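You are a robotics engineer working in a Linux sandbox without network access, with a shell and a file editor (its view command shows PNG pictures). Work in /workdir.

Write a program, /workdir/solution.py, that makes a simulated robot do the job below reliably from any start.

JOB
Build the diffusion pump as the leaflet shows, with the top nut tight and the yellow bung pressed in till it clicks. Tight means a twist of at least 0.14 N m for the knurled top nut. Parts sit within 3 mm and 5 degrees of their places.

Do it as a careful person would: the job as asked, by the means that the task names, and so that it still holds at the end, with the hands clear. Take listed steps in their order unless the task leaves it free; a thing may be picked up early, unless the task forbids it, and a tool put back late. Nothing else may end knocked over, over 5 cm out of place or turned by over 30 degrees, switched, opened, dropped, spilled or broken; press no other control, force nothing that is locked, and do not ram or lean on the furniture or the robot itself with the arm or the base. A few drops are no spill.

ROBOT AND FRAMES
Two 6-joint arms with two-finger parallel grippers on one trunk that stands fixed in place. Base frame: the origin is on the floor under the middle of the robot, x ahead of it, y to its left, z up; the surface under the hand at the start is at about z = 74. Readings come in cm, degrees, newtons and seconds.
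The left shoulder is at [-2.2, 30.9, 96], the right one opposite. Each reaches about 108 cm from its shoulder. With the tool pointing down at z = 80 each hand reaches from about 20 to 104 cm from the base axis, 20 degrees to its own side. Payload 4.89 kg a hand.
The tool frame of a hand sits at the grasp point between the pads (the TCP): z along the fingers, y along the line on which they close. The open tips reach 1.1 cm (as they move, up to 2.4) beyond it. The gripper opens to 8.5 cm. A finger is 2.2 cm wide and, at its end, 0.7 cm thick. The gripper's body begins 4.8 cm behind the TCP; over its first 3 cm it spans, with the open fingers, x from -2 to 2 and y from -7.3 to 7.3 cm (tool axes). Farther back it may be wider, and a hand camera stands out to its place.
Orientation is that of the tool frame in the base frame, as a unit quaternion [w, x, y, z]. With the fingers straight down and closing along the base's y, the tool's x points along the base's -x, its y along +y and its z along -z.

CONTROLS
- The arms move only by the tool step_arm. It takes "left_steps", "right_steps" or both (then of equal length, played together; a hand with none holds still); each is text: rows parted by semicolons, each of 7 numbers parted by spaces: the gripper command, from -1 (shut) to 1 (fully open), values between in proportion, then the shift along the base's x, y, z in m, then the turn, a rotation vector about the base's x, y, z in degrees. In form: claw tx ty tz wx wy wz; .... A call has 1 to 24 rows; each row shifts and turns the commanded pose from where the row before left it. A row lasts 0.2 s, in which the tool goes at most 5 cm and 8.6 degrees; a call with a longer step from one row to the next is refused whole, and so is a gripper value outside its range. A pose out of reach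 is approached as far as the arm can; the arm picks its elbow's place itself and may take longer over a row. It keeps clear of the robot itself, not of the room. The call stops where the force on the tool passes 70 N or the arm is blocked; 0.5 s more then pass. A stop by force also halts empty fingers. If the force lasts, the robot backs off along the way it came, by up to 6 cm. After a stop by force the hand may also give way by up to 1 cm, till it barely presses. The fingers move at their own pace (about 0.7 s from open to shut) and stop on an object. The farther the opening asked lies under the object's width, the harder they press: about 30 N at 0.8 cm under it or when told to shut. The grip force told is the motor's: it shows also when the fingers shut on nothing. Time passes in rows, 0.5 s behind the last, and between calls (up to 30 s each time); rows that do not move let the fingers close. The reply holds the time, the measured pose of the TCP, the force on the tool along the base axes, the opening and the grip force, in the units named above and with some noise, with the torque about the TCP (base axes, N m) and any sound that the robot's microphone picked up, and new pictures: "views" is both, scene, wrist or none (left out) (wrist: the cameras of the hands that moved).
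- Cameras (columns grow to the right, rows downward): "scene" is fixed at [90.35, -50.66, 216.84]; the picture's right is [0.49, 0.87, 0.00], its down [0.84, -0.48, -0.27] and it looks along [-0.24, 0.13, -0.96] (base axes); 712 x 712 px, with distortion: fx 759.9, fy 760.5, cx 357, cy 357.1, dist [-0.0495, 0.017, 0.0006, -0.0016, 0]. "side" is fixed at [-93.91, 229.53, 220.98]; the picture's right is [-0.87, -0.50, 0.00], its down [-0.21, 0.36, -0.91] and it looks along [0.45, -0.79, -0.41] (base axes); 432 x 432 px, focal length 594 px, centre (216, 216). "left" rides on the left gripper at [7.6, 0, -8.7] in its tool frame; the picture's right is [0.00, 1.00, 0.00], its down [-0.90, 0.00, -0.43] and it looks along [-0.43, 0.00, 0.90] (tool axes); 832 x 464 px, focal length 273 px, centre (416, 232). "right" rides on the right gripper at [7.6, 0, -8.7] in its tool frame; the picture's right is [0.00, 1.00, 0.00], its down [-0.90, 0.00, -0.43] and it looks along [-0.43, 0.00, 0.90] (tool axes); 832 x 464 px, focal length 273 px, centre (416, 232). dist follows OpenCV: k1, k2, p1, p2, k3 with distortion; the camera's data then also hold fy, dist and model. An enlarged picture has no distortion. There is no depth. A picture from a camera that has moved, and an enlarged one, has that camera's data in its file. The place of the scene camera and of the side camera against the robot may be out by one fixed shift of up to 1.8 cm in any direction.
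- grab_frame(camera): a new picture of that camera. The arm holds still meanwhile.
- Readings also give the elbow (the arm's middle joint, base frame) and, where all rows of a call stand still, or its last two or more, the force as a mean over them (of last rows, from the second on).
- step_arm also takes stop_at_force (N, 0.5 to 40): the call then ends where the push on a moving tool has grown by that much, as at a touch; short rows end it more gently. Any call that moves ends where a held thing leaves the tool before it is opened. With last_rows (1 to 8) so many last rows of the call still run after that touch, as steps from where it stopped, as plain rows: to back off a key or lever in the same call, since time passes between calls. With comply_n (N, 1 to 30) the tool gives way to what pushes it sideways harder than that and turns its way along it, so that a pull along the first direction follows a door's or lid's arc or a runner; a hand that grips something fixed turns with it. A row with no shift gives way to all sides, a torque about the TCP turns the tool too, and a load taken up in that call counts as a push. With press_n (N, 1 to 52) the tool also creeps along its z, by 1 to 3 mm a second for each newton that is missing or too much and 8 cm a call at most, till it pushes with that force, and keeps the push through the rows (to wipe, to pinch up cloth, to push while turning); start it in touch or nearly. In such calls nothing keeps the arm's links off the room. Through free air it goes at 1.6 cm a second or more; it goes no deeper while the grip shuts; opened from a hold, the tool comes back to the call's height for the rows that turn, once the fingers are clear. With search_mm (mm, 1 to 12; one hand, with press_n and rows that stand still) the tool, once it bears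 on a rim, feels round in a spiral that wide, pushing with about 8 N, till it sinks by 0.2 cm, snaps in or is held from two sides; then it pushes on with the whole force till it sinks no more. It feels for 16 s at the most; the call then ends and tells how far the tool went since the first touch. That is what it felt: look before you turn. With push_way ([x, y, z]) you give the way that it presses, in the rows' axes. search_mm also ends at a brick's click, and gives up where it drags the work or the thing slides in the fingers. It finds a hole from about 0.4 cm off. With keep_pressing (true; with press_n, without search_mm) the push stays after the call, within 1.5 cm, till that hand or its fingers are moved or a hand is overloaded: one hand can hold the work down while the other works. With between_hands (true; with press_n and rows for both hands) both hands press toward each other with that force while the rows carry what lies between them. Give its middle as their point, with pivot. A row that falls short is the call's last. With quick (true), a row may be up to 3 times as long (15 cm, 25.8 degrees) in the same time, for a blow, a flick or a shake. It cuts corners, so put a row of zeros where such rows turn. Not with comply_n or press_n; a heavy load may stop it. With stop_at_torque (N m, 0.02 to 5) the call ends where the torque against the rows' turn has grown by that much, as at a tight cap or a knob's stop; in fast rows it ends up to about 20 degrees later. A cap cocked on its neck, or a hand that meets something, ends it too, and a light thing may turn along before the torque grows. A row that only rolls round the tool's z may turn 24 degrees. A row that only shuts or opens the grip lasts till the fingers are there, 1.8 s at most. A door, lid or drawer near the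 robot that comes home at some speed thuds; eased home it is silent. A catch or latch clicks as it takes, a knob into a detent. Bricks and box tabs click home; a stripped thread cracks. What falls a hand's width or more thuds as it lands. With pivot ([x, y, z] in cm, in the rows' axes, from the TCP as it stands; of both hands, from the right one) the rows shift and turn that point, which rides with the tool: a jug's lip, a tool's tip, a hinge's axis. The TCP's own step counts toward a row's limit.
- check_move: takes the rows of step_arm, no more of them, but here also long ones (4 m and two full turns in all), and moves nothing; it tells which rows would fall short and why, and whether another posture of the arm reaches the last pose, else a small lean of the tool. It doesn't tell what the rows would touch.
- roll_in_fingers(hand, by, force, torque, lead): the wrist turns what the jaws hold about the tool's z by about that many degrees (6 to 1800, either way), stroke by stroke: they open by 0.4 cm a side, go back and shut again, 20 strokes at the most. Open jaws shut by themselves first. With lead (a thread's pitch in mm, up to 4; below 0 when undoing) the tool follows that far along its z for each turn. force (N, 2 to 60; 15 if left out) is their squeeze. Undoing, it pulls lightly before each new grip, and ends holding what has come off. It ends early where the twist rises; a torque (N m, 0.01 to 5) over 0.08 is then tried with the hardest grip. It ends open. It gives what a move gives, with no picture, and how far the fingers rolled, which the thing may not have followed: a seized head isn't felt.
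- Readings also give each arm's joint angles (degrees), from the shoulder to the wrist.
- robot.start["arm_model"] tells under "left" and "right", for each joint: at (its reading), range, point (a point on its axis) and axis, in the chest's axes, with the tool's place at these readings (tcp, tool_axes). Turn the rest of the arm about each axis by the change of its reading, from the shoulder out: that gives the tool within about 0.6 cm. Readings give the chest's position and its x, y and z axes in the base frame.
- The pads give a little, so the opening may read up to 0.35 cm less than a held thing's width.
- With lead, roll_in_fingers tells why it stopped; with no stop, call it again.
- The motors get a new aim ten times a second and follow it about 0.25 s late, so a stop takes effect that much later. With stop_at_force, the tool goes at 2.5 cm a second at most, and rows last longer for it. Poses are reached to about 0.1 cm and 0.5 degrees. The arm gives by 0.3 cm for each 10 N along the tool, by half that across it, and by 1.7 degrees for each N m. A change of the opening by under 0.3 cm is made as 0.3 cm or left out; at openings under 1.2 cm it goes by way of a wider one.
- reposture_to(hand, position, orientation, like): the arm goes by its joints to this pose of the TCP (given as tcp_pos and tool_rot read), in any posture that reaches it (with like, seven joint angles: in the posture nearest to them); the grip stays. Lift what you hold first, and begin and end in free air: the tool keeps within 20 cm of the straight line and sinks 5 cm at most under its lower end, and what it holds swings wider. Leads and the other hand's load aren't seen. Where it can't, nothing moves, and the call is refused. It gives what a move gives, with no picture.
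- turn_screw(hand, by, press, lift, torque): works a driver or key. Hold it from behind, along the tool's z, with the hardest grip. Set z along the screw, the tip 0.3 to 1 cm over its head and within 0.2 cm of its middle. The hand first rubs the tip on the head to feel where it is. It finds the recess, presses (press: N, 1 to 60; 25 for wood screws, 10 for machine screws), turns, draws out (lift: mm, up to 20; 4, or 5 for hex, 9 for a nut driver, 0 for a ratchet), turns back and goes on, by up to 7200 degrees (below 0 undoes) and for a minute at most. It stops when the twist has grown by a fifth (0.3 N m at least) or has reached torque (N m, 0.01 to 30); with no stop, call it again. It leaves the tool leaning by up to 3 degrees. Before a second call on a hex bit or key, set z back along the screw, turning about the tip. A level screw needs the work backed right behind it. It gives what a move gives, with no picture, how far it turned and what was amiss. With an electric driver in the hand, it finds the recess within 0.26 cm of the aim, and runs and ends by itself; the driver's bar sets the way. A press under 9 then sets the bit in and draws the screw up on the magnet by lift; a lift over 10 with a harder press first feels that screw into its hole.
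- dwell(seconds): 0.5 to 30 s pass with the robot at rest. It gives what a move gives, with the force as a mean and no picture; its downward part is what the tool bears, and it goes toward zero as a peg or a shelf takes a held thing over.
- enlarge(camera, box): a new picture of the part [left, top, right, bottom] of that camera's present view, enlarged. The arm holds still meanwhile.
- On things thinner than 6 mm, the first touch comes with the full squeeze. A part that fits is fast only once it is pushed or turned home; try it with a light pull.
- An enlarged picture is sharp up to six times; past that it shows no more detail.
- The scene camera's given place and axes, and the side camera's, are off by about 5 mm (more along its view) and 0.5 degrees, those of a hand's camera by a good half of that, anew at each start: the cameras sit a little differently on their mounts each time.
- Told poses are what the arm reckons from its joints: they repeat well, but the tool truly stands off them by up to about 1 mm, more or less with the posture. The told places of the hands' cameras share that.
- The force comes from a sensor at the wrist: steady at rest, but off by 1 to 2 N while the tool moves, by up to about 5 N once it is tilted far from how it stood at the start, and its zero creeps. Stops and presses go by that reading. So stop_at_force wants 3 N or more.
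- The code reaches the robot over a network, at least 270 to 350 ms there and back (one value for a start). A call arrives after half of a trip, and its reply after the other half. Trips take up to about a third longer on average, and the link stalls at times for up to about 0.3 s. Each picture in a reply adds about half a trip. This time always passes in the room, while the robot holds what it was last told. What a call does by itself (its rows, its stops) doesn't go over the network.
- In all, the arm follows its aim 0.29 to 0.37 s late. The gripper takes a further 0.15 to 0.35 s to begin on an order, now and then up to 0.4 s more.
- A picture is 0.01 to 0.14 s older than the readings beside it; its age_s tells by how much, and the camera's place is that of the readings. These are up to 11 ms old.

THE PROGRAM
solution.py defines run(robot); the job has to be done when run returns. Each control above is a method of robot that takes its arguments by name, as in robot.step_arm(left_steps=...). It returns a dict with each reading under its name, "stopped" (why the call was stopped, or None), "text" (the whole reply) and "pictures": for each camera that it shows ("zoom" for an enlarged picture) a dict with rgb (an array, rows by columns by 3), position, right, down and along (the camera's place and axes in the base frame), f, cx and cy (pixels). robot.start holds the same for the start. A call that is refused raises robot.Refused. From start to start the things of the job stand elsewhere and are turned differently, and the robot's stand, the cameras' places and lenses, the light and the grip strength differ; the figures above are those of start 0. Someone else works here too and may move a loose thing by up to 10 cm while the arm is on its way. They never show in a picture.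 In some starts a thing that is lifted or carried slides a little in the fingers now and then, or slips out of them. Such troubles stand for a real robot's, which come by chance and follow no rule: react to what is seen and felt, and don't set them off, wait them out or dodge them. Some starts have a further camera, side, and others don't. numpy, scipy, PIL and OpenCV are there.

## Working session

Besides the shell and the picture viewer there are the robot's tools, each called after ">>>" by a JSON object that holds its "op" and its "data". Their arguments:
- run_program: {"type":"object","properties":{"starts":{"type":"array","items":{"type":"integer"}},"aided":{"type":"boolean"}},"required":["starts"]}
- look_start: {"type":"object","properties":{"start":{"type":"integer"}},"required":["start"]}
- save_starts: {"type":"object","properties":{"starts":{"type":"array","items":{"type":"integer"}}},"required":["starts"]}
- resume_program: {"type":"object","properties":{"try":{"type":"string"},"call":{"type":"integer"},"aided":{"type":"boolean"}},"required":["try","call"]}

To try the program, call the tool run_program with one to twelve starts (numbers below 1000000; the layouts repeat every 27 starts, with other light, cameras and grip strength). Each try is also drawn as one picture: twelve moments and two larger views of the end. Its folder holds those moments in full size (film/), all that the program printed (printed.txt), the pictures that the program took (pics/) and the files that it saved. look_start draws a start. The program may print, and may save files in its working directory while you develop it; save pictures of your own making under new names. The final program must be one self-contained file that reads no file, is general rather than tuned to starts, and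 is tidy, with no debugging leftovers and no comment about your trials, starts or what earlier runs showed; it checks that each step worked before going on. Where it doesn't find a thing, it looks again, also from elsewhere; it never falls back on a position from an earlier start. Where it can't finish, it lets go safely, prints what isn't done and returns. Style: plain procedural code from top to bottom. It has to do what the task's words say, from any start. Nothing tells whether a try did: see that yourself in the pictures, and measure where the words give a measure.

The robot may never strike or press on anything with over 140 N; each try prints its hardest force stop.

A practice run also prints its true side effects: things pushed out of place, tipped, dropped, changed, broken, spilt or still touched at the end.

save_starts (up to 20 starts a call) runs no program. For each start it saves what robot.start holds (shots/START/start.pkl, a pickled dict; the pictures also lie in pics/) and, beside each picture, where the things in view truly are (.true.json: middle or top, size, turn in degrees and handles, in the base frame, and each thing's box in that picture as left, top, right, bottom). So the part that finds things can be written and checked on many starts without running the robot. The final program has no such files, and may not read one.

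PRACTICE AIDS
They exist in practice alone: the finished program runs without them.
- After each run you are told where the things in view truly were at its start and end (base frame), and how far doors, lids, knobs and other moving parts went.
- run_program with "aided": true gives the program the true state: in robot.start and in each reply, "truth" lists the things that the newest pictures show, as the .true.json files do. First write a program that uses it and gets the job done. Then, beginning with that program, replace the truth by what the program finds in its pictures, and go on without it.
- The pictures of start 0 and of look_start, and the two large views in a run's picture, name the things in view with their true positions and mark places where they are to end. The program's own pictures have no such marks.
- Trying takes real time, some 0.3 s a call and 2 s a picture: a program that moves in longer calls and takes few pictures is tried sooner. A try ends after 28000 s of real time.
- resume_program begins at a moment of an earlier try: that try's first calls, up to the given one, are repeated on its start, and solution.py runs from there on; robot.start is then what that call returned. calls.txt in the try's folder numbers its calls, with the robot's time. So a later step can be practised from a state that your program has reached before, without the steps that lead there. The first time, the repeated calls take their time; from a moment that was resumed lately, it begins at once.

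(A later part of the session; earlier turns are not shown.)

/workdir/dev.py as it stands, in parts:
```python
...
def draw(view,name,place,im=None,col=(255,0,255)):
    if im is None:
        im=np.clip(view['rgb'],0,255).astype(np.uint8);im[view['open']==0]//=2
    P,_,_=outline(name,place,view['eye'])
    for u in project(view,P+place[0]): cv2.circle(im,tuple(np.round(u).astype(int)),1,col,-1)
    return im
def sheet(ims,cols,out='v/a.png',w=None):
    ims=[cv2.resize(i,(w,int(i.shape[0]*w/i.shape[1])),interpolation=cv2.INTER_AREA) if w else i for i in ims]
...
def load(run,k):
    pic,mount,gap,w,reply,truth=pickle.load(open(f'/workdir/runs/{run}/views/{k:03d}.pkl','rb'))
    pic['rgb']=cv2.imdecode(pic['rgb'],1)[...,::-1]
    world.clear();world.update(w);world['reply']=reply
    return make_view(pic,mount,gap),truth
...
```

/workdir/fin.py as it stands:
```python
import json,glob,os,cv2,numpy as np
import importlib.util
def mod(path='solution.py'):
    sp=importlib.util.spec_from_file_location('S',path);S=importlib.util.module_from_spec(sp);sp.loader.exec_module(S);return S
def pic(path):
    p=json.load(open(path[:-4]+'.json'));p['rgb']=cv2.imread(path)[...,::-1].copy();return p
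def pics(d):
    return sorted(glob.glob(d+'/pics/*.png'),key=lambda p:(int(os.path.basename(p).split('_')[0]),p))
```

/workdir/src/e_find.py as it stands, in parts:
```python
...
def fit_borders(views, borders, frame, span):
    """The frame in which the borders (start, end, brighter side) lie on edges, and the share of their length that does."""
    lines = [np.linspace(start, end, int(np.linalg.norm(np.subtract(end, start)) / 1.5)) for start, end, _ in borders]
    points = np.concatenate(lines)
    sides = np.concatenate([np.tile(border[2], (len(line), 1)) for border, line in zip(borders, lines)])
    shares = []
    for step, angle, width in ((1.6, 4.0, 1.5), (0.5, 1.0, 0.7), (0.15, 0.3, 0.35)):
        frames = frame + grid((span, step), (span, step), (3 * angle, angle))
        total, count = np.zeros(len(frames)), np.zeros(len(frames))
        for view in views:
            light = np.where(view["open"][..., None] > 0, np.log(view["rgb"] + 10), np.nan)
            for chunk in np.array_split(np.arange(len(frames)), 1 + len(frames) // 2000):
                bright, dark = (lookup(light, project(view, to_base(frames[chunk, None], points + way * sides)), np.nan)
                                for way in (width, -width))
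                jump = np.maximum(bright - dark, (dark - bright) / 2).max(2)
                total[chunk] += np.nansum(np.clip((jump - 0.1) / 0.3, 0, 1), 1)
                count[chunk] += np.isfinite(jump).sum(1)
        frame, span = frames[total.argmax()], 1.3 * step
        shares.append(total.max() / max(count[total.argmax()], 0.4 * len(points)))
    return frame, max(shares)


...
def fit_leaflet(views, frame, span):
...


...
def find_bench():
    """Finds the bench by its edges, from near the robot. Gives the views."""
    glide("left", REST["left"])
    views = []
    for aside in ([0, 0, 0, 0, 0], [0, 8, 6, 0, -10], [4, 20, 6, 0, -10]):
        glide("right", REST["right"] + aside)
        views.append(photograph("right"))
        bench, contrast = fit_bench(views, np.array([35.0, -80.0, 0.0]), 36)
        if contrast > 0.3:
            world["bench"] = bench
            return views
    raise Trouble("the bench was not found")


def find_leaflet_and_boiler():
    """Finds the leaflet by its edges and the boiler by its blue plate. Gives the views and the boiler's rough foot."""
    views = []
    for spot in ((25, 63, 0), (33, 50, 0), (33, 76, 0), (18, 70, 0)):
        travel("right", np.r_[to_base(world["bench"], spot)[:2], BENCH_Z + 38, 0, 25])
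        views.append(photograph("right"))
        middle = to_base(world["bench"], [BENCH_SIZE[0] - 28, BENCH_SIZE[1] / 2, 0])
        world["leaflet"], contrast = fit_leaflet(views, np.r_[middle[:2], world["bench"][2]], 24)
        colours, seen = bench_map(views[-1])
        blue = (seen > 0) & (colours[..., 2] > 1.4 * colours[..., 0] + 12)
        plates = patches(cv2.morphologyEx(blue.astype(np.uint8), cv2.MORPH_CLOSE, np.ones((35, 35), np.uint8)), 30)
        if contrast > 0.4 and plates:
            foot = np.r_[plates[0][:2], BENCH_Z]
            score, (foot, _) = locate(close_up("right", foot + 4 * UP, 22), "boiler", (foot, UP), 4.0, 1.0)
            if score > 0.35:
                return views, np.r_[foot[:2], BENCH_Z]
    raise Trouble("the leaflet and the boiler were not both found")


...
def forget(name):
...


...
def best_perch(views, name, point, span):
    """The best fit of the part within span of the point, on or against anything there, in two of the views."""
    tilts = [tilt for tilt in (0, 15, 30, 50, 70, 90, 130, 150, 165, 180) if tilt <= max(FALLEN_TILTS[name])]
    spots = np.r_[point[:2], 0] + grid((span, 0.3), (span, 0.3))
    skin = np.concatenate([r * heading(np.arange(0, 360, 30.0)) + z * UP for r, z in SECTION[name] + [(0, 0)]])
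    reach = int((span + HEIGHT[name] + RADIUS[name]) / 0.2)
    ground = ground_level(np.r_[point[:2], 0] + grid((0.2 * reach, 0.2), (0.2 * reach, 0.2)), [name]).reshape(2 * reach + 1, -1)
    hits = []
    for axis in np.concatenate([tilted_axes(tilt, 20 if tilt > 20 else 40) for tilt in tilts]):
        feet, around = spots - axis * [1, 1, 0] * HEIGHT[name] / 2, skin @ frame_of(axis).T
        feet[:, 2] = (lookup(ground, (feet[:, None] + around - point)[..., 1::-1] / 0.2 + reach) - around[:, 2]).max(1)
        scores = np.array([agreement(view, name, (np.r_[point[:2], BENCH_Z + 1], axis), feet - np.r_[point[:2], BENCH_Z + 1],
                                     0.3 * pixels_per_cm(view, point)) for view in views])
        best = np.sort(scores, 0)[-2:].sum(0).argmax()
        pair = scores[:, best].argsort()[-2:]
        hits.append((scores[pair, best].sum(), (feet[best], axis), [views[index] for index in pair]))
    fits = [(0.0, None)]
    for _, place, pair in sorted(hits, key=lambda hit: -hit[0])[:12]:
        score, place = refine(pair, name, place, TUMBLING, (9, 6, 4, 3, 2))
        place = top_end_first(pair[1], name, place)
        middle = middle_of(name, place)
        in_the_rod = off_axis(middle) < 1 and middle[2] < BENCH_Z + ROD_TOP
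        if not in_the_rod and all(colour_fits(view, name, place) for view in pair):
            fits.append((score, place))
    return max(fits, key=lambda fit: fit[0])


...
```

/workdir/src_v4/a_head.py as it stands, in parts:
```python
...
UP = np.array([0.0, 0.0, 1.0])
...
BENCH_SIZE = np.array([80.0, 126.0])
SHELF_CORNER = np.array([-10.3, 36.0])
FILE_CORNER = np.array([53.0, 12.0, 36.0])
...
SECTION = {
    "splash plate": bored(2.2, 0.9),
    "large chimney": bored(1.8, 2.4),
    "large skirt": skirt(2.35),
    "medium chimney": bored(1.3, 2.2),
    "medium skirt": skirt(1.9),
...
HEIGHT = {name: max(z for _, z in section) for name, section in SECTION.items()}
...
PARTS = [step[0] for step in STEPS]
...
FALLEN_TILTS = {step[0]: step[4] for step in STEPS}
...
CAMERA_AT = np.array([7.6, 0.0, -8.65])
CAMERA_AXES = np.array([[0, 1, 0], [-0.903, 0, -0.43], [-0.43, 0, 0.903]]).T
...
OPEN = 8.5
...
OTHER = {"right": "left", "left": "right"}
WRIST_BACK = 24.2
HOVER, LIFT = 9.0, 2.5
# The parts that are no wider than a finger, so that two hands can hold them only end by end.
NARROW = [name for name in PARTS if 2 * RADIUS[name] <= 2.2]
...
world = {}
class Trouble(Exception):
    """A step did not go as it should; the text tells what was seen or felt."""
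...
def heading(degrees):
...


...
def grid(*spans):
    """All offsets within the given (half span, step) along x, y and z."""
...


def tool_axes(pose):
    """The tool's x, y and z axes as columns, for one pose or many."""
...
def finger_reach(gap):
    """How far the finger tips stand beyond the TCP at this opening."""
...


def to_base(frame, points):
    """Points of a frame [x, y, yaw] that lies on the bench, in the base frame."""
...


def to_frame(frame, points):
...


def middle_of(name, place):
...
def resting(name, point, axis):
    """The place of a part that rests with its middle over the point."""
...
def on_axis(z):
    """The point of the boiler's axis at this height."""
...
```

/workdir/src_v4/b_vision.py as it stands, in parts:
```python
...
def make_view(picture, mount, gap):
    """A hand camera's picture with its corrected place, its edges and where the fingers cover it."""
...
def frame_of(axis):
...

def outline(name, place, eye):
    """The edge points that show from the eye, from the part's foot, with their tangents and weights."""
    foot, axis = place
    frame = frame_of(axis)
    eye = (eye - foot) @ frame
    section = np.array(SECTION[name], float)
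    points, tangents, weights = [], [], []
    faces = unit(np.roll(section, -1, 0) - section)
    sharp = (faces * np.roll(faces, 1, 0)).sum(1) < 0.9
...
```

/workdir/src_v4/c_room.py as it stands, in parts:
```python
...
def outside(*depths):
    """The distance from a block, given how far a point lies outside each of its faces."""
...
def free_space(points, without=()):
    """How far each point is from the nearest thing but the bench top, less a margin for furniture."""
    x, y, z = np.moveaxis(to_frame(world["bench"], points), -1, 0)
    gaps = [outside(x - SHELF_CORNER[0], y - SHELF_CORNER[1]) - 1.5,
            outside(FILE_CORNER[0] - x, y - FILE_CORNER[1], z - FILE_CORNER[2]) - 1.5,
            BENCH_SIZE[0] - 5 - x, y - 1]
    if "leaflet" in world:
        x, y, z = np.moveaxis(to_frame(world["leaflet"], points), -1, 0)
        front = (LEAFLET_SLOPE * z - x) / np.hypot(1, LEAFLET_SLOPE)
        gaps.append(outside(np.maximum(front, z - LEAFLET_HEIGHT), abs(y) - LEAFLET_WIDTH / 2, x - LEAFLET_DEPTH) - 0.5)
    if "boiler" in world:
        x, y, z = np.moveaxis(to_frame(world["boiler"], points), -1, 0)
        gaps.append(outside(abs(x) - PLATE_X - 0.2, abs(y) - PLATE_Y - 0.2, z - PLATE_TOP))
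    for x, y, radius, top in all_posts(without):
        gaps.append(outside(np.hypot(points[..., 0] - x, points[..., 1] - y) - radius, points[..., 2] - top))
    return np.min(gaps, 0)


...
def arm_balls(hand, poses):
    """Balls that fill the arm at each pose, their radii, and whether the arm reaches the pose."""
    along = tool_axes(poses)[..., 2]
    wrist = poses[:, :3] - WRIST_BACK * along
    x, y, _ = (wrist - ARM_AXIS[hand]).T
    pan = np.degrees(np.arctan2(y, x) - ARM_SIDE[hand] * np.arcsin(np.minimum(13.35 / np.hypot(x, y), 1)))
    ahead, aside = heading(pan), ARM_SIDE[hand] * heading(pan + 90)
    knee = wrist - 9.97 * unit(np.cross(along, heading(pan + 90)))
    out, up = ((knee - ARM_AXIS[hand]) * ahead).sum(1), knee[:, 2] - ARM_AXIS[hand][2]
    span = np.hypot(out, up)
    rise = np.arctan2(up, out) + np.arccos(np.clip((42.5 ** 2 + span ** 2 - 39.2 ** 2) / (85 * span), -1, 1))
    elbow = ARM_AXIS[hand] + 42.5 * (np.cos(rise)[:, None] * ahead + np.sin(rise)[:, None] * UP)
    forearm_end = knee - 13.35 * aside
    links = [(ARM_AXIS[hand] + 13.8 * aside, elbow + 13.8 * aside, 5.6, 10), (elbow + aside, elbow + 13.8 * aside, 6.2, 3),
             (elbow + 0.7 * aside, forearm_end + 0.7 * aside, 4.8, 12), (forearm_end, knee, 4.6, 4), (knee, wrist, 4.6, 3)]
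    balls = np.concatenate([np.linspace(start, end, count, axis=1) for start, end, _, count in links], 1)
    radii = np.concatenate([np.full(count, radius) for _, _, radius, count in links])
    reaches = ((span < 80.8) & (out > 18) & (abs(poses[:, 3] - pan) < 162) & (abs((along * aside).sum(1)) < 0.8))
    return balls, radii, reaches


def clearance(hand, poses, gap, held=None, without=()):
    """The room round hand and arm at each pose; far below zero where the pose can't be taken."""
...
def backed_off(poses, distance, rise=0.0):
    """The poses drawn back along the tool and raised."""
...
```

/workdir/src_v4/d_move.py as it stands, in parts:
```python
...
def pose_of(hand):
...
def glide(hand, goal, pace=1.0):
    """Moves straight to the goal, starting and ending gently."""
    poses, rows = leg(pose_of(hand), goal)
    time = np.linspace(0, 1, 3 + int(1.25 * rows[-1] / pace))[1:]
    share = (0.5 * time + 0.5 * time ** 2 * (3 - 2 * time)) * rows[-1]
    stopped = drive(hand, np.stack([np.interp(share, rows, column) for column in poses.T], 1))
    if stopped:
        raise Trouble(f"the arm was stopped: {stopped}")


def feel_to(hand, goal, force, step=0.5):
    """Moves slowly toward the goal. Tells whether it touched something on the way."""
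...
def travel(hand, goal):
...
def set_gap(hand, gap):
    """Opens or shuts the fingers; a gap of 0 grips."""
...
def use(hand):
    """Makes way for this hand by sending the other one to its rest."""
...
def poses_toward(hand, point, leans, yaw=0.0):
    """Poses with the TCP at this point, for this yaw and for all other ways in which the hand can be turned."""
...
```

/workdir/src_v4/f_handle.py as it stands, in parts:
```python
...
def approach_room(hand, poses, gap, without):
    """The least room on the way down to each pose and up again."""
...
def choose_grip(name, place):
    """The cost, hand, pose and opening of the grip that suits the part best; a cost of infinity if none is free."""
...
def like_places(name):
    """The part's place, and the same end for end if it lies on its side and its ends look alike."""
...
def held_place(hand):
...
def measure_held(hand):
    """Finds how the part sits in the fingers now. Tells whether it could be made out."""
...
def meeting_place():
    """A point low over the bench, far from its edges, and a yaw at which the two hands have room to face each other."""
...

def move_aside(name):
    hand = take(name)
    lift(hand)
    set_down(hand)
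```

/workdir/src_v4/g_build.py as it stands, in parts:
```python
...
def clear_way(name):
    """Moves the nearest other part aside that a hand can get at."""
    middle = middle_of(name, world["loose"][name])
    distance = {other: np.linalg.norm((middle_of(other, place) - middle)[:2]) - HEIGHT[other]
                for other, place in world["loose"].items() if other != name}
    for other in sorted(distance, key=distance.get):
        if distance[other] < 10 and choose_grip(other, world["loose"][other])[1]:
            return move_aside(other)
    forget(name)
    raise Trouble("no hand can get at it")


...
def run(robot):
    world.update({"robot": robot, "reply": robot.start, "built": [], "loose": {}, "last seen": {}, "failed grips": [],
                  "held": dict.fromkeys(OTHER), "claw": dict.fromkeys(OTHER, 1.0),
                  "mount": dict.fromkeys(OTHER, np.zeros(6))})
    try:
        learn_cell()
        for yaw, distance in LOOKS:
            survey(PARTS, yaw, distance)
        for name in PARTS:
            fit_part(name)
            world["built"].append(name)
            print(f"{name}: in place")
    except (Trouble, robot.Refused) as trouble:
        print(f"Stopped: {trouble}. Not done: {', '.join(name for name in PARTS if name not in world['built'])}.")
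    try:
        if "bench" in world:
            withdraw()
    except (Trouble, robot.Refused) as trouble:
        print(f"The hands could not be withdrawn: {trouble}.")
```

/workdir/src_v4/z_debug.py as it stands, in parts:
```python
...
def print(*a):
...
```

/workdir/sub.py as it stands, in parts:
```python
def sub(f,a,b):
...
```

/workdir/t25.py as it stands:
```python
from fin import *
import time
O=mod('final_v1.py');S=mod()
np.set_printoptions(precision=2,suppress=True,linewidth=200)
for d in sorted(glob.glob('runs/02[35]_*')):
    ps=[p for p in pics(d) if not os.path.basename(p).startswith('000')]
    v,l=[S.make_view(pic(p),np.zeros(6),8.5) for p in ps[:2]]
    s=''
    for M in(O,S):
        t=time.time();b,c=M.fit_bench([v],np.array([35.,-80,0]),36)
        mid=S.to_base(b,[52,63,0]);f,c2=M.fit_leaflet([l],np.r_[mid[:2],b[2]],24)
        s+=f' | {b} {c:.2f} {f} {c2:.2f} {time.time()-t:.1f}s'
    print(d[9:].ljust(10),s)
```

View /workdir/a.png

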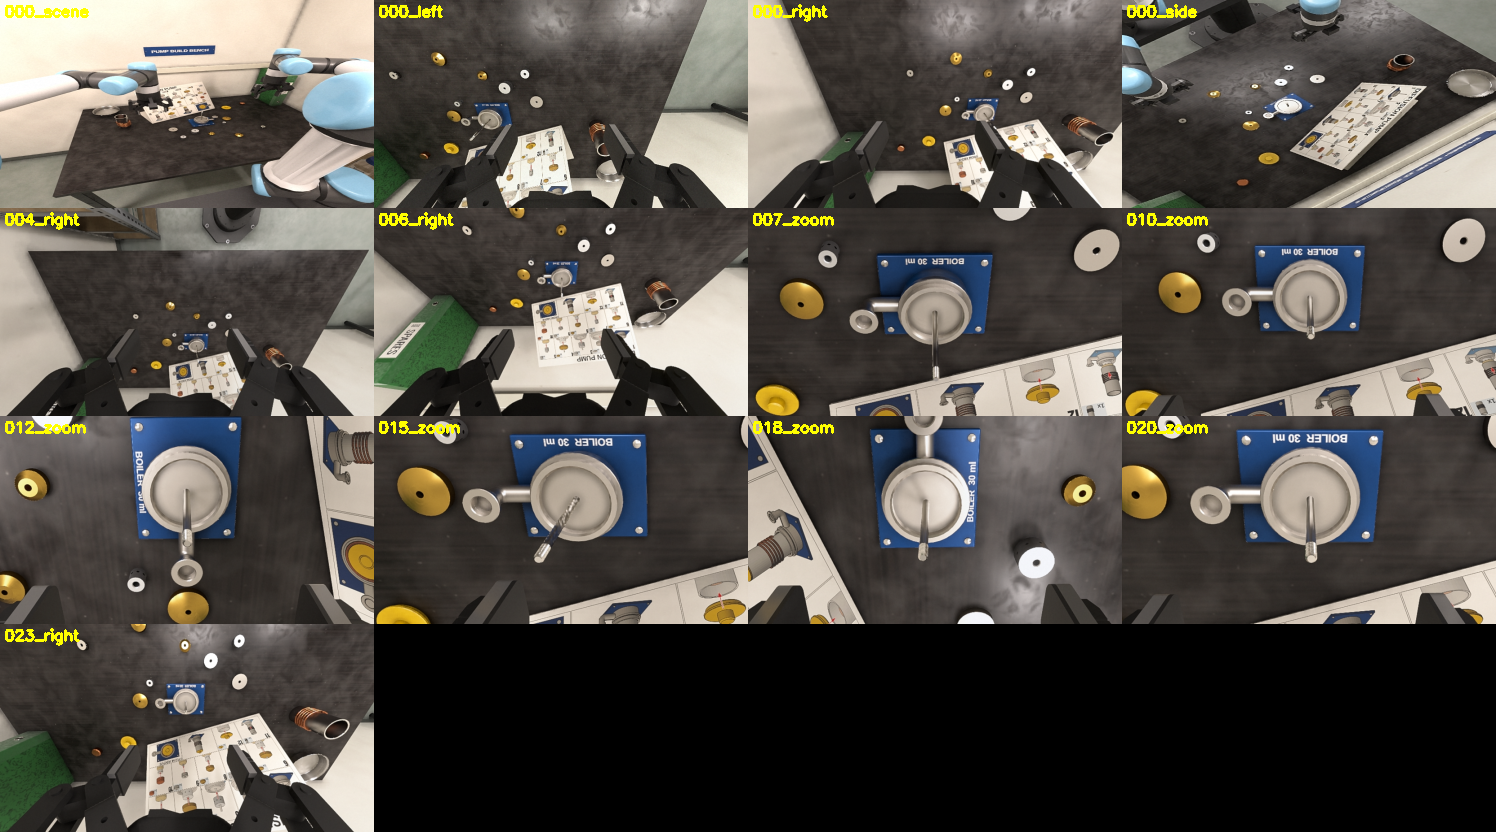

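```bash
cd /workdir && python - <<'EOF'
from sub import *
sub('e_find.py','frames = frame + grid((span, step), (span, step), (3 * angle, angle))','frames = frame + grid((span, step), (span, step), (max(span, 3 * angle), angle))')
sub('e_find.py','if contrast > 0.3:\n            world["bench"] = bench','if share > 0.6:\n            world["bench"] = bench')
sub('e_find.py','bench, contrast = fit_bench','bench, share = fit_bench')
sub('e_find.py','world["leaflet"], contrast = fit_leaflet(views, np.r_[middle[:2], world["bench"][2]], 24)','world["leaflet"], share = fit_leaflet(views, np.r_[middle[:2], world["bench"][2]], 28)')
sub('e_find.py','if contrast > 0.4 and plates','if share > 0.6 and plates')
sub('e_find.py','''    skin = np.concatenate([r * heading(np.arange(0, 360, 30.0)) + z * UP for r, z in SECTION[name] + [(0, 0)]])
''','')
sub('e_find.py','skin @ frame_of(axis).T','skin_of(name, axis)')
sub('b_vision.py','''def outline(name, place, eye):''','''def skin_of(name, axis):
    """Points all over the part, from its foot, when its top points this way."""
    rings = [r * heading(np.arange(0, 360, 30.0)) + z * UP for r, z in SECTION[name] + [(0, 0)]]
    return np.concatenate(rings) @ frame_of(axis).T


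def outline(name, place, eye):''')
sub('c_room.py','(elbow + 0.7 * aside, forearm_end + 0.7 * aside, 4.8, 12), (forearm_end, knee, 4.6, 4), (knee, wrist, 4.6, 3)]',
 '(elbow - 0.7 * aside, forearm_end - 0.7 * aside, 6.3, 12), (forearm_end, knee, 4.6, 4),\n             (knee + 0.2 * (knee - wrist), wrist, 4.6, 4)]')
sub('c_room.py','''    gaps = [outside(x - SHELF_CORNER[0], y - SHELF_CORNER[1]) - 1.5,
            outside(FILE_CORNER[0] - x, y - FILE_CORNER[1], z - FILE_CORNER[2]) - 1.5,
            BENCH_SIZE[0] - 5 - x, y - 1]
''','''    furniture = [outside(x - SHELF_CORNER[0], y - SHELF_CORNER[1]), BENCH_SIZE[0] - 3.5 - x, y + 0.5,
                 outside(FILE_CORNER[0] - x, y - FILE_CORNER[1], z - FILE_CORNER[2])]
    gaps = [np.min(furniture, 0) - world["margin"]]
''')
sub('d_move.py','''    """Moves straight to the goal, starting and ending gently."""''','''    """Moves straight to the goal, starting and ending gently. After a stop the arms keep farther from the furniture."""''')
sub('d_move.py','''    if stopped:
        raise Trouble(f"the arm was stopped: {stopped}")''','''    if stopped:
        world["margin"] += MARGIN
        raise Trouble(f"the arm was stopped: {stopped}")''')
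sub('a_head.py','HOVER, LIFT = 9.0, 2.5\n','# How far the hand stands off before a grip, lifts a part, pushes one out of a corner, and keeps from furniture.\nHOVER, LIFT, PUSH, MARGIN = 9.0, 2.5, 4.0, 1.5\n')
sub('g_build.py','''"mount": dict.fromkeys(OTHER, np.zeros(6))})''','''"mount": dict.fromkeys(OTHER, np.zeros(6)), "margin": MARGIN})''')
sub('f_handle.py','''def move_aside(name):''','''def choose_push(name, place):
    """The direction and first pose of the best push, with shut fingers, that takes the part into the open; None if none is free."""
    middle, skin = middle_of(name, place), place[0] + skin_of(name, place[1])
    low, high = skin[:, 2].min(), skin[:, 2].max()
    best = (np.inf, None, None)
    for angle in np.arange(0, 360, 15.0):
        way, across = heading(angle), heading(angle + 90)
        track = np.arange(0, PUSH + 0.1, 0.5)[:, None, None] * way
        gaps = free_space(skin + track, [name]).min(1)
        if gaps.min() < min(gaps[0], 0) - 0.1:
            continue
        turned = poses_toward("right", middle, (0, 20, -20, 40, -40), angle)
        turned = turned[(turned[:, 3] - angle) % 90 == 0]
        x, y, along = tool_axes(turned).transpose(2, 0, 1)
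        behind = ((middle - skin) @ way).max() + 0.5 + 1.1 * abs(x @ way) + 0.7 * abs(y @ way)
        turned[:, :3] += (low - middle[2] + 1.1 * abs(x[:, 2:])) * UP - behind[:, None] * way - finger_reach(0) * along
        for aside in (0, 0.5, -0.5):
            for rise in (0.25, min(0.85, high - low - 0.4)):
                poses = turned + np.r_[aside * ((skin - middle) @ across).max() * across + rise * UP, 0, 0]
                room = np.min([approach_room("right", poses, 0, ()),
                               approach_room("right", poses + np.r_[PUSH * way, 0, 0], 0, [name]),
                               *clearance("right", poses + np.pad(track, ((0, 0), (0, 0), (0, 2))), 0, without=[name])], 0)
                cost = np.where(room > 0.05, 50 * np.maximum(0.8 - room, 0) + abs(poses[:, 4]) / 4 + abs(poses[:, 3]) / 20, np.inf)
                cost += 20 * abs(aside) + 10 * rise - 10 * min(free_space(middle + PUSH * way, [name]), 4)
                cost += sum(40 for *tried, old in world["failed grips"] if tried == [name, "push"] and heading(old) @ way > 0.9)
                if cost.min() < best[0]:
                    best = (cost.min(), angle, poses[cost.argmin()])
    return best[1:]


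def push_out(name, angle, pose):
    """Pushes the part along the bench with shut fingers. It has to be looked for afterwards."""
    use("right")
    set_gap("right", 0)
    travel("right", backed_off(pose, HOVER))
    world["failed grips"].append((name, "push", angle))
    forget(name)
    if not (feel_to("right", backed_off(pose, 0.8), 5) or feel_to("right", pose, 5, 0.2)):
        feel_to("right", pose + np.r_[PUSH * heading(angle), 0, 0], 8, 0.2)
    glide("right", backed_off(pose_of("right"), HOVER), 0.6)
    set_gap("right", OPEN)


def move_aside(name):''')
sub('g_build.py','''    """Moves the nearest other part aside that a hand can get at."""
''','''    """Pushes the part into the open, or else moves the nearest other part aside that a hand can get at."""
    angle, pose = choose_push(name, world["loose"][name])
    if angle is not None:
        return push_out(name, angle, pose)
''')
EOF
sed -i "s/world.clear();world.update(w);/world.clear();world['margin']=1.5;world.update(w);/" dev.py
./mk.sh final; sed -i 's/b\[2\]\],24)/b[2]],28)/; s/for M in(O,S)/for M in(S,)/' t25.py; python t25.py
cat > t26.py <<'EOF'
from dev import *
import sys
for k in range(60,20,-1):
    try: load('021_start39',k)
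    except FileNotFoundError: continue
    if len(world['built'])==5: break
print(world['built'],world['boiler'],world['bench'])
world['loose']={n:p for n,p in world['loose'].items() if n!='small chimney'};world['failed grips']=[]
n='small chimney';p=resting(n,np.array([69.3,-38.6,74.9]),np.array([0,1.,0]));world['loose'][n]=p
t=time.time();print(choose_grip(n,p),choose_push(n,p),time.time()-t)
# arm by the shelf
load('026_start303',36)
for q in ([41.09,-52.64,93.83],[40.6,-53.9,85.2],[46.11,-54.24,76.3]): print(q,clearance('right',[q+[0,0]],7,without=['large skirt']))
for xy in ((39,-54.9),(46.1,-54.2),(36,-54),(36,-62),(40,-70),(45,-75),(35,-45),(33,-35)):
    n='large skirt';p=resting(n,np.array([*xy,74.7]),UP);world['loose'][n]=p;print(xy,choose_grip(n,p))
print(meeting_place())
EOF
python t26.py
```

```text
1750 solution.py
start15     | [ 24.95 -94.85   0.  ] 0.83 [ 82.05 -23.1   -2.3 ] 1.00 2.3s
start16     | [ 43.8  -95.05   0.  ] 0.87 [101.9  -32.45  -0.1 ] 1.00 2.3s
start17     | [  34.35 -105.15    0.  ] 0.95 [ 89.05 -42.     0.  ] 1.00 2.2s
start18     | [  29.75 -104.65    0.  ] 0.94 [ 88.6 -39.9   0. ] 1.00 2.3s
start19     | [ 44.2  -99.05   0.  ] 0.87 [100.85 -38.95  -2.  ] 1.00 2.2s
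start20     | [ 24.75 -93.75   0.3 ] 0.83 [ 83.27 -34.03   0.3 ] 1.00 2.3s
start21     | [ 34.1  -93.45  -0.3 ] 0.94 [ 91.08 -30.87   1.6 ] 1.00 2.3s
start22     | [ 43.9  -94.35   0.  ] 0.87 [102.25 -30.85  -0.7 ] 1.00 2.1s
start23     | [ 24.2 -94.2   0. ] 0.81 [ 81.95 -28.5    2.  ] 1.00 2.3s
start24     | [ 34.55 -94.9    0.  ] 0.94 [ 93.1 -27.6   2. ] 0.96 2.2s
start25     | [ 35.1 -94.5   0.3] 0.94 [ 91.07 -27.28  -0.7 ] 1.00 2.2s
start26     | [ 29.55 -94.35   0.  ] 0.94 [ 87.45 -31.35   0.3 ] 1.00 2.2s
start101    | [ 25.45 -94.2    0.  ] 0.80 [ 83.5  -33.65  -0.7 ] 0.94 2.2s
start1010   | [ 24.75 -93.75   0.  ] 0.82 [ 82.85 -32.2   -0.3 ] 1.00 2.2s
start1111   | [ 29.2 -95.2  -0.3] 0.94 [ 87.13 -31.52  -1.4 ] 1.00 2.2s
start1212   | [ 34.05 -93.15  -0.3 ] 0.93 [ 92.88 -27.17   1.7 ] 0.97 2.2s
start202    | [ 29.9 -98.9   0. ] 0.97 [ 88.25 -37.35   0.6 ] 1.00 2.1s
start303    | [ 25.05 -94.4    0.3 ] 0.81 [ 82.62 -30.18   1.3 ] 1.00 2.1s
start404    | [ 29.2  -94.85  -0.3 ] 0.94 [ 87.28 -30.97  -1.  ] 1.00 2.1s
start505    | [ 44.05 -99.2    0.3 ] 0.90 [100.02 -38.93  -1.7 ] 1.00 2.1s
start606    | [ 29.65 -95.     0.3 ] 0.97 [ 82.32 -26.83  18.  ] 1.00 2.1s
start707    | [ 29.4  -99.35   0.  ] 0.96 [ 87.7 -36.5   0.3] 0.97 2.0s
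start808    | [ 34.8 -94.9   0.3] 0.94 [ 91.12 -27.83   0.3 ] 1.00 2.1s
start909    | [  29.7  -103.15    0.  ] 0.95 [ 88.4 -38.7  -1. ] 1.00 1.9s
['splash plate', 'large chimney', 'large skirt', 'medium chimney', 'medium skirt'] [ 71.551 -30.835 -90.   ] [ 29.95 -93.95   0.3 ]
(inf, None, None, None) (np.float64(255.0), array([ 67.871, -35.734,  77.351, -15.   ,  40.   ])) 0.8243610858917236
[41.09, -52.64, 93.83] [-0.98]
[40.6, -53.9, 85.2] [-1.758]
[46.11, -54.24, 76.3] [-0.359]
(39, -54.9) (np.float64(76.5), 'right', array([ 39.706, -54.711,  76.571,  15.   , -30.   ]), np.float64(7.1))
(46.1, -54.2) (np.float64(69.0), 'right', array([ 46.465, -54.102,  76.522,  15.   , -15.   ]), np.float64(7.1))
(36, -54) (np.float64(77.25), 'right', array([ 36.675, -53.72 ,  76.571,  22.5  , -30.   ]), np.float64(7.1))
(36, -62) (np.float64(85.5), 'right', array([ 36.895, -61.483,  76.456,  30.   , -45.   ]), np.float64(7.1))
(40, -70) (np.float64(86.25), 'right', array([ 40.82 , -69.371,  76.456,  37.5  , -45.   ]), np.float64(7.1))
(45, -75) (np.float64(82.5), 'right', array([ 46.033, -75.   ,  76.456,   0.   , -45.   ]), np.float64(7.1))
(35, -45) (np.float64(67.5), 'right', array([ 35.378, -45.   ,  76.522,   0.   , -15.   ]), np.float64(7.1))
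(33, -35) (np.float64(67.5), 'right', array([ 33.378, -35.   ,  76.522,   0.   , -15.   ]), np.float64(7.1))
(array([48.6,  3.1, 96. ]), np.float64(30.0))
```

```bash
cd /workdir && nproc && cat > t27.py <<'EOF'
import os
os.environ['OMP_NUM_THREADS']=os.environ['OPENBLAS_NUM_THREADS']='1'
from dev import *
from multiprocessing import Pool
import sys
def one(seed):
    r=np.random.default_rng(seed)
    load('021_start39',30);world['failed grips']=[];world['loose']={}
    shift=np.array([r.choice([-5,0,5,15]),r.choice([0,-5,-10]),0])
    world['bench']=world['bench']+shift;world['boiler']=world['boiler']+shift;world['leaflet']=np.r_[world['boiler'][:2]+[16,0],0]
    k=r.integers(len(PARTS));n=PARTS[k];world['built']=PARTS[:k]
    for _ in range(1000):
        tilt=r.choice([0,*FALLEN_TILTS[n]]);axis=np.sin(np.radians(tilt))*heading(r.uniform(0,360))+np.cos(np.radians(tilt))*UP
        if sys.argv[1]=='near': pt=on_axis(74.5)+np.r_[r.uniform(-13,15),r.uniform(-13,13),0]
        else: pt=to_base(world['bench'],[r.uniform(2,76),r.uniform(2,124),.5])
        p=resting(n,pt,axis)
        sk=p[0]+skin_of(n,axis)
        if free_space(sk+.05*UP).min()>-0.15 and free_space(middle_of(n,p))>0 and free_space(p[0]+axis*HEIGHT[n]*np.linspace(0,1,9)[:,None]+.05*UP).min()>0: break
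    world['loose'][n]=p
    g=any(choose_grip(n,q)[1] for q in like_places(n))
    return n,tilt,to_frame(world['bench'],pt)[:2],pt[:2]-world['boiler'][:2],g,g or choose_push(n,p)[0] is not None,shift
if __name__=='__main__':
    with Pool(4) as P: R=P.map(one,range(int(sys.argv[2])))
    print('grip',np.mean([x[4] for x in R]),'grip or push',np.mean([x[5] for x in R]))
    if sys.argv[1]=='near':
        for x in R:
            if not x[5]: print(x[0],x[1],x[3].round(1),x[6])
    im=np.full((80*6,126*6,3),255,np.uint8)
    for x in R: cv2.circle(im,(int(x[2][1]*6),int(x[2][0]*6)),4,(0,160,0) if x[4] else (255,120,0) if x[5] else (0,0,255),-1)
    cv2.imwrite('a.png',im)
EOF
time python t27.py near 500; time python t27.py all 700
```

```text
2
grip 0.978 grip or push 0.992
medium chimney 90 [-2.6 -4.5] [5 0 0]
barrel 90 [13.4  6.2] [ 15 -10   0]
large chimney 0 [ 3.5 -4.6] [15 -5  0]
splash plate 90 [-3.9 -4.1] [-5 -5  0]
grip 0.8942857142857142 grip or push 0.9057142857142857
real	0m40.175s
user	1m13.834s
sys	0m4.026s

real	2m7.000s
user	3m52.211s
sys	0m7.632s
```

View /workdir/a.png

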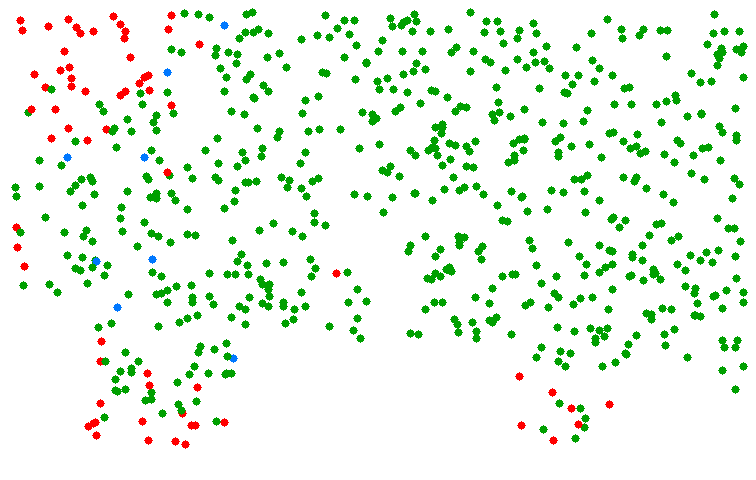

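```bash
cd /workdir && cat > t28.py <<'EOF'
import os
os.environ['OMP_NUM_THREADS']=os.environ['OPENBLAS_NUM_THREADS']='1'
from dev import *
from multiprocessing import Pool
def one(a):
    bx,by,x,y=a
    load('021_start39',30);world['failed grips']=[];world['loose']={}
    shift=np.array([bx,by,0])-world['bench']
    world['bench']=world['bench']+shift;world['boiler']=world['boiler']+shift;world['leaflet']=np.r_[world['boiler'][:2]+[16,0],0]
    n='medium skirt';world['built']=PARTS[:4]
    p=resting(n,to_base(world['bench'],[x,y,.5]),UP);world['loose'][n]=p
    c,h,pose,gap=choose_grip(n,p)
    return '  . ' if h is None else f'{h[0]}{pose[4]:3.0f}'
if __name__=='__main__':
    ys=list(range(8,52,4))
    with Pool(2) as P:
        for bx,by in((25,-94.5),(30,-104.5),(44,-99.5)):
            print('stand',bx,by);print('   ',' '.join(f'{y:4d}' for y in ys))
            for x in range(8,42,4): print(f'{x:3d}',' '.join(P.map(one,[(bx,by,x,y) for y in ys])))
EOF
python t28.py; python - <<'EOF'
import glob,json,pickle
import numpy as np
pts=[]
for f in glob.glob('/workdir/shots/*/pics/*scene*.true.json')+glob.glob('/workdir/shots/*/*scene*.true.json'): pts.append(f)
print(len(pts))
EOF
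```

```text
stand 25 -94.5
       8   12   16   20   24   28   32   36   40   44   48
  8   .    .    .    .    .  r-45 r-45 r-45 r-30 r-30 r-15
 12   .    .    .    .  r-45 r-45 r-45 r-30 r-30 r-15 r  0
 16 r-45 r-45 r-45 r-45 r-45 r-45 r-45 r-30 r-15 r-15 r  0
 20 r-45 r-45 r-45 r-45 r-45 r-45 r-30 r-30 r-15 r  0 r  0
 24 r-30 r-30 r-30 r-30 r-30 r-30 r-30 r-15 r  0 r  0 r  0
 28 r-30 r-30 r-30 r-30 r-30 r-30 r-15 r-15 r  0 r  0 r  0
 32 r-30 r-15 r-30 r-30 r-30 r-15 r-15 r  0 r  0 r  0 r  0
 36 r-15 r-15 r-15 r-15 r-15 r-15 r  0 r  0 r  0 r  0 r  0
 40 r 15 r  0 r  0 r  0 r  0 r  0 r  0 r  0 r  0 r  0 r  0
stand 30 -104.5
       8   12   16   20   24   28   32   36   40   44   48
  8   .    .    .    .  r-45 r-45 r-45 r-30 r 15 r-15 r  0
 12   .    .    .  r-45 r-45 r-45 r-30 r-30 r-15 r-15 r  0
 16   .    .  r-45 r-45 r-45 r-30 r-30 r-15 r-15 r  0 r  0
 20 r-45 r-45 r-45 r-45 r-30 r-30 r-15 r-15 r  0 r  0 r  0
 24 r-45 r-45 r-45 r-30 r-30 r-15 r-15 r  0 r  0 r  0 r  0
 28 r-30 r-30 r-30 r-30 r-15 r-15 r  0 r  0 r  0 r  0 r  0
 32 r-30 r-30 r-30 r-15 r-15 r  0 r  0 r  0 r  0 r  0 r  0
 36 r-15 r-15 r-15 r  0 r  0 r  0 r  0 r  0 r  0 r  0 r  0
 40 r 15 r  0 r  0 r  0 r  0 r  0 r  0 r  0 r  0 r  0 r  0
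stand 44 -99.5
       8   12   16   20   24   28   32   36   40   44   48
  8   .    .    .    .    .    .  r-45 r-45 r-30 r-30 r-15
 12   .    .    .    .    .    .  r-45 r-45 r-30 r-30 r-15
 16   .    .    .    .    .    .  r-45 r-45 r-30 r-15 r-15
 20   .    .    .    .    .  r-45 r-45 r-30 r-30 r-15 r  0
 24   .    .    .    .    .  r-45 r-45 r-30 r-30 r-15 r  0
 28   .    .    .    .  r-45 r-45 r-30 r-30 r-15 r  0 r  0
 32   .    .    .  r-45 r-45 r-45 r-30 r-30 r-15 r  0 r  0
 36   .    .  r-45 r-45 r-45 r-30 r-30 r-15 r  0 r  0 r  0
 40 r-45 r-45 r-45 r-45 r-30 r-30 r-30 r-15 r  0 r  0 r  0
14
```

```bash
cd /workdir && cat > t29.py <<'EOF'
from dev import *
from fin import pic
mount=np.array([0.15926243,-0.3953812,-0.02533867,-0.32436212,0.13091323,-0.08811543])
load('026_start303',30)
ims=[]
for k in (265,269,273,278,282,286,290,295,323):
    p=pic(f'runs/025_start303/pics/{k}_zoom.png');v=make_view(p,mount,2.15)
    axes=v['told'][1]@CAMERA_AXES.T;pos=v['told'][0]-axes@CAMERA_AT
    name='top nut';foot=np.array([0,0,2.62]);top=np.array([0,0,-1.])
    world['held']['right']=name,foot,top
    q=Rotation.from_matrix(axes).as_quat()
    world['reply']=dict(world['reply'],right_tcp_pos=pos,right_tool_rot=[q[3],*q[:3]],right_finger_gap=2.15)
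    close_up=lambda *a:v
    R=[];_r=refine
    def refine(*a,**k):
        r=_r(*a,**k);R.append(r);return r
    measure_held('right');refine=_r
    s=' '.join(f"| {r[0]:.2f} {((r[1][0]-pos)@axes).round(2)} {np.degrees(np.arctan2(-(r[1][1]@axes)[0],-(r[1][1]@axes)[2])):.1f}" for r in R)
    print(k,pos.round(2),np.degrees(np.arctan2(axes[0,2],-axes[2,2])).round(1),'foot',held_place('right')[0].round(2),s)
    if k in(265,269,278,323): ims.append(draw(v,name,held_place('right'))[60:400,200:640])
sheet(ims,2,'a.png',w=700)
EOF
python t29.py; grep -h "held top nut" runs/02[12]_start*/log.txt | cut -c1-220
```

```text
[190 372]   held top nut [-0.07 -0.04  0.04] tilt 0.2 v51 top nut:0.81 top nut:0.8 top nut:0.8 mid [ 66.56 -31.02  91.4 ] TRUE [66.6, -31.0, 91.4] 0 gap 2.21
[204 406]   held top nut [-0.08  0.01 -0.07] tilt -0.0 v60 top nut:0.75 top nut:0.8 top nut:0.8 mid [ 71.64 -30.86  91.35] TRUE [71.6, -30.9, 91.4] 0 gap 2.16
[200 404]   held top nut [-0.   -0.05  0.01] tilt -0.0 v54 top nut:0.74 top nut:0.86 top nut:0.86 mid [ 71.69 -36.08  91.43] TRUE [71.6, -36.0, 91.4] 0 gap 2.2
[263 524]   held top nut [ 0.05 -0.02 -0.14] tilt -0.0 v80 top nut:0.66 top nut:0.79 top nut:0.79 mid [ 66.5  -31.02  91.6 ] TRUE [66.6, -31.0, 91.5] 1 gap 2.09
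[253 505]   held top nut [-0.07  0.13 -0.  ] tilt -0.2 v69 top nut:0.65 top nut:0.7 top nut:0.69 mid [ 76.68 -30.78  91.38] TRUE [76.7, -30.8, 91.4] 0 gap 2.21
[290 611]   held top nut [-0.04  0.02 -0.02] tilt -0.0 v80 top nut:0.71 top nut:0.78 top nut:0.78 mid [ 66.67 -30.92  91.36] TRUE [66.6, -30.9, 91.4] 0 gap 2.11
[243 510]   held top nut [-0.4  -0.12  0.15] tilt -14.5 v66 top nut:0.67 top nut:0.77 top nut:0.77 mid [ 78.65 -47.47  85.83] TRUE [78.7, -47.3, 85.8] 0 gap 2.07
[245 513]   held top nut [-0.32 -0.07 -0.02] tilt -14.6 v67 top nut:0.61 top nut:0.73 top nut:0.61 mid [ 76.63 -46.18  82.3 ] TRUE [76.7, -46.1, 82.1] 0 gap 2.07
[262 549]   held top nut [-0.04 -0.11 -0.07] tilt -0.3 v70 top nut:0.72 top nut:0.8 top nut:0.81 mid [ 76.61 -31.28  91.45] TRUE [76.6, -31.1, 91.4] 0 gap 2.21
[210 442]   held top nut [ 0.   -0.01 -0.03] tilt -0.1 v63 top nut:0.67 top nut:0.77 top nut:0.77 mid [ 66.57 -31.02  91.41] TRUE [66.6, -31.0, 91.4] 0 gap 2.21
[192 381]   held top nut [-0.24  0.05  0.14] tilt -14.8 v51 top nut:0.69 top nut:0.71 top nut:0.64 mid [ 67.67 -41.56  85.82] TRUE [67.7, -41.7, 85.8] 0 gap 2.16
[194 384]   held top nut [-0.26  0.06  0.14] tilt -14.8 v52 top nut:0.73 top nut:0.75 top nut:0.76 mid [ 65.67 -42.76  82.1 ] TRUE [65.7, -42.9, 82.1] 0 gap 2.16
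[228 453]   held top nut [ 0.21  0.64 -0.94] tilt 90.1 v60 top nut:0.59 top nut:0.59 top nut:0.54 mid [ 59.66 -33.59  86.82] TRUE [59.7, -33.9, 86.6] 89 gap 1.2
[230 455]   held top nut [-0.11  0.62 -0.42] tilt 82.7 v61 top nut:0.57 top nut:0.63 top nut:0.72 mid [ 59.72 -34.15  81.98] TRUE [59.7, -34.1, 82.3] 89 gap 1.2
[247 498]   held top nut [-0.86 -0.02 -1.06] tilt -90.0 v64 top nut:0.68 top nut:0.81 top nut:0.8 mid [ 57.87 -24.29  83.92] TRUE [57.9, -24.4, 83.8] 137 gap 2.16
[249 501]   held top nut [-0.87  0.03 -1.06] tilt -90.0 v65 top nut:0.82 top nut:0.83 top nut:0.81 mid [ 59.58 -30.84  82.63] TRUE [59.6, -30.9, 82.5] 137 gap 2.16
[267 542]   held top nut [0.03 0.03 0.01] tilt 0.2 v68 top nut:0.71 top nut:0.78 top nut:0.78 mid [ 71.66 -30.77  91.47] TRUE [71.7, -30.9, 91.5] 180 gap 2.2
[274 554]   held top nut [ 0.1   0.07 -1.35] tilt 179.7 v69 top nut:0.62 top nut:0.75 top nut:0.75 mid [ 59.55 -30.74  86.28] TRUE [59.7, -30.8, 86.2] 180 gap 2.2
[276 556]   held top nut [ 0.09  0.04 -1.35] tilt 179.7 v70 top nut:0.75 top nut:0.75 top nut:0.76 mid [ 59.6  -30.81  82.12] TRUE [59.7, -30.9, 82.0] 180 gap 2.2
[293 597]   held top nut [ 0.04  0.03 -0.66] tilt -179.8 v73 top nut:0.79 top nut:0.8 top nut:0.8 mid [53.53  3.21 94.98] TRUE [53.6, 3.1, 95.0] 90 gap 2.16
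[307 641]   held top nut [-0.3   0.04  0.47] tilt 0.2 v74 top nut:0.69 top nut:0.71 top nut:0.71 mid [ 71.63 -18.55  85.99] TRUE [71.6, -18.6, 85.9] 0 gap 2.2
[309 644]   held top nut [-0.33  0.06  0.47] tilt 0.2 v75 top nut:0.74 top nut:0.77 top nut:0.77 mid [ 71.56 -18.72  82.13] TRUE [71.6, -18.7, 82.0] 0 gap 2.2
[328 690]   held top nut [-0.01  0.08 -0.03] tilt 0.0 v78 top nut:0.74 top nut:0.77 top nut:0.77 mid [ 71.62 -30.79  91.42] TRUE [71.7, -30.9, 91.4] 0 gap 2.11
[246 515]   held top nut [-0.02 -0.04  0.02] tilt 0.1 v76 top nut:0.73 top nut:0.81 top nut:0.81 mid [ 71.66 -36.13  91.37] TRUE [71.6, -36.0, 91.4] 0 gap 2.2
[338 708]   held top nut [0.01 0.   0.06] tilt 0.1 v98 top nut:0.72 top nut:0.78 top nut:0.79 mid [ 66.6  -31.    91.37] TRUE [66.6, -31.0, 91.4] 0 gap 2.09
[298 651]   held top nut [-0.07  0.04 -0.08] tilt -0.3 v76 top nut:0.74 top nut:0.78 top nut:0.78 mid [ 66.54 -30.89  91.41] TRUE [66.6, -30.9, 91.4] 0 gap 2.16Traceback (most recent call last):
  File "/workdir/t29.py", line 17, in <module>
    measure_held('right');refine=_r
    ~~~~~~~~~~~~^^^^^^^^^
  File "<string>", line 1358, in measure_held
  File "<string>", line 840, in close_up
KeyError: 'robot'
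```

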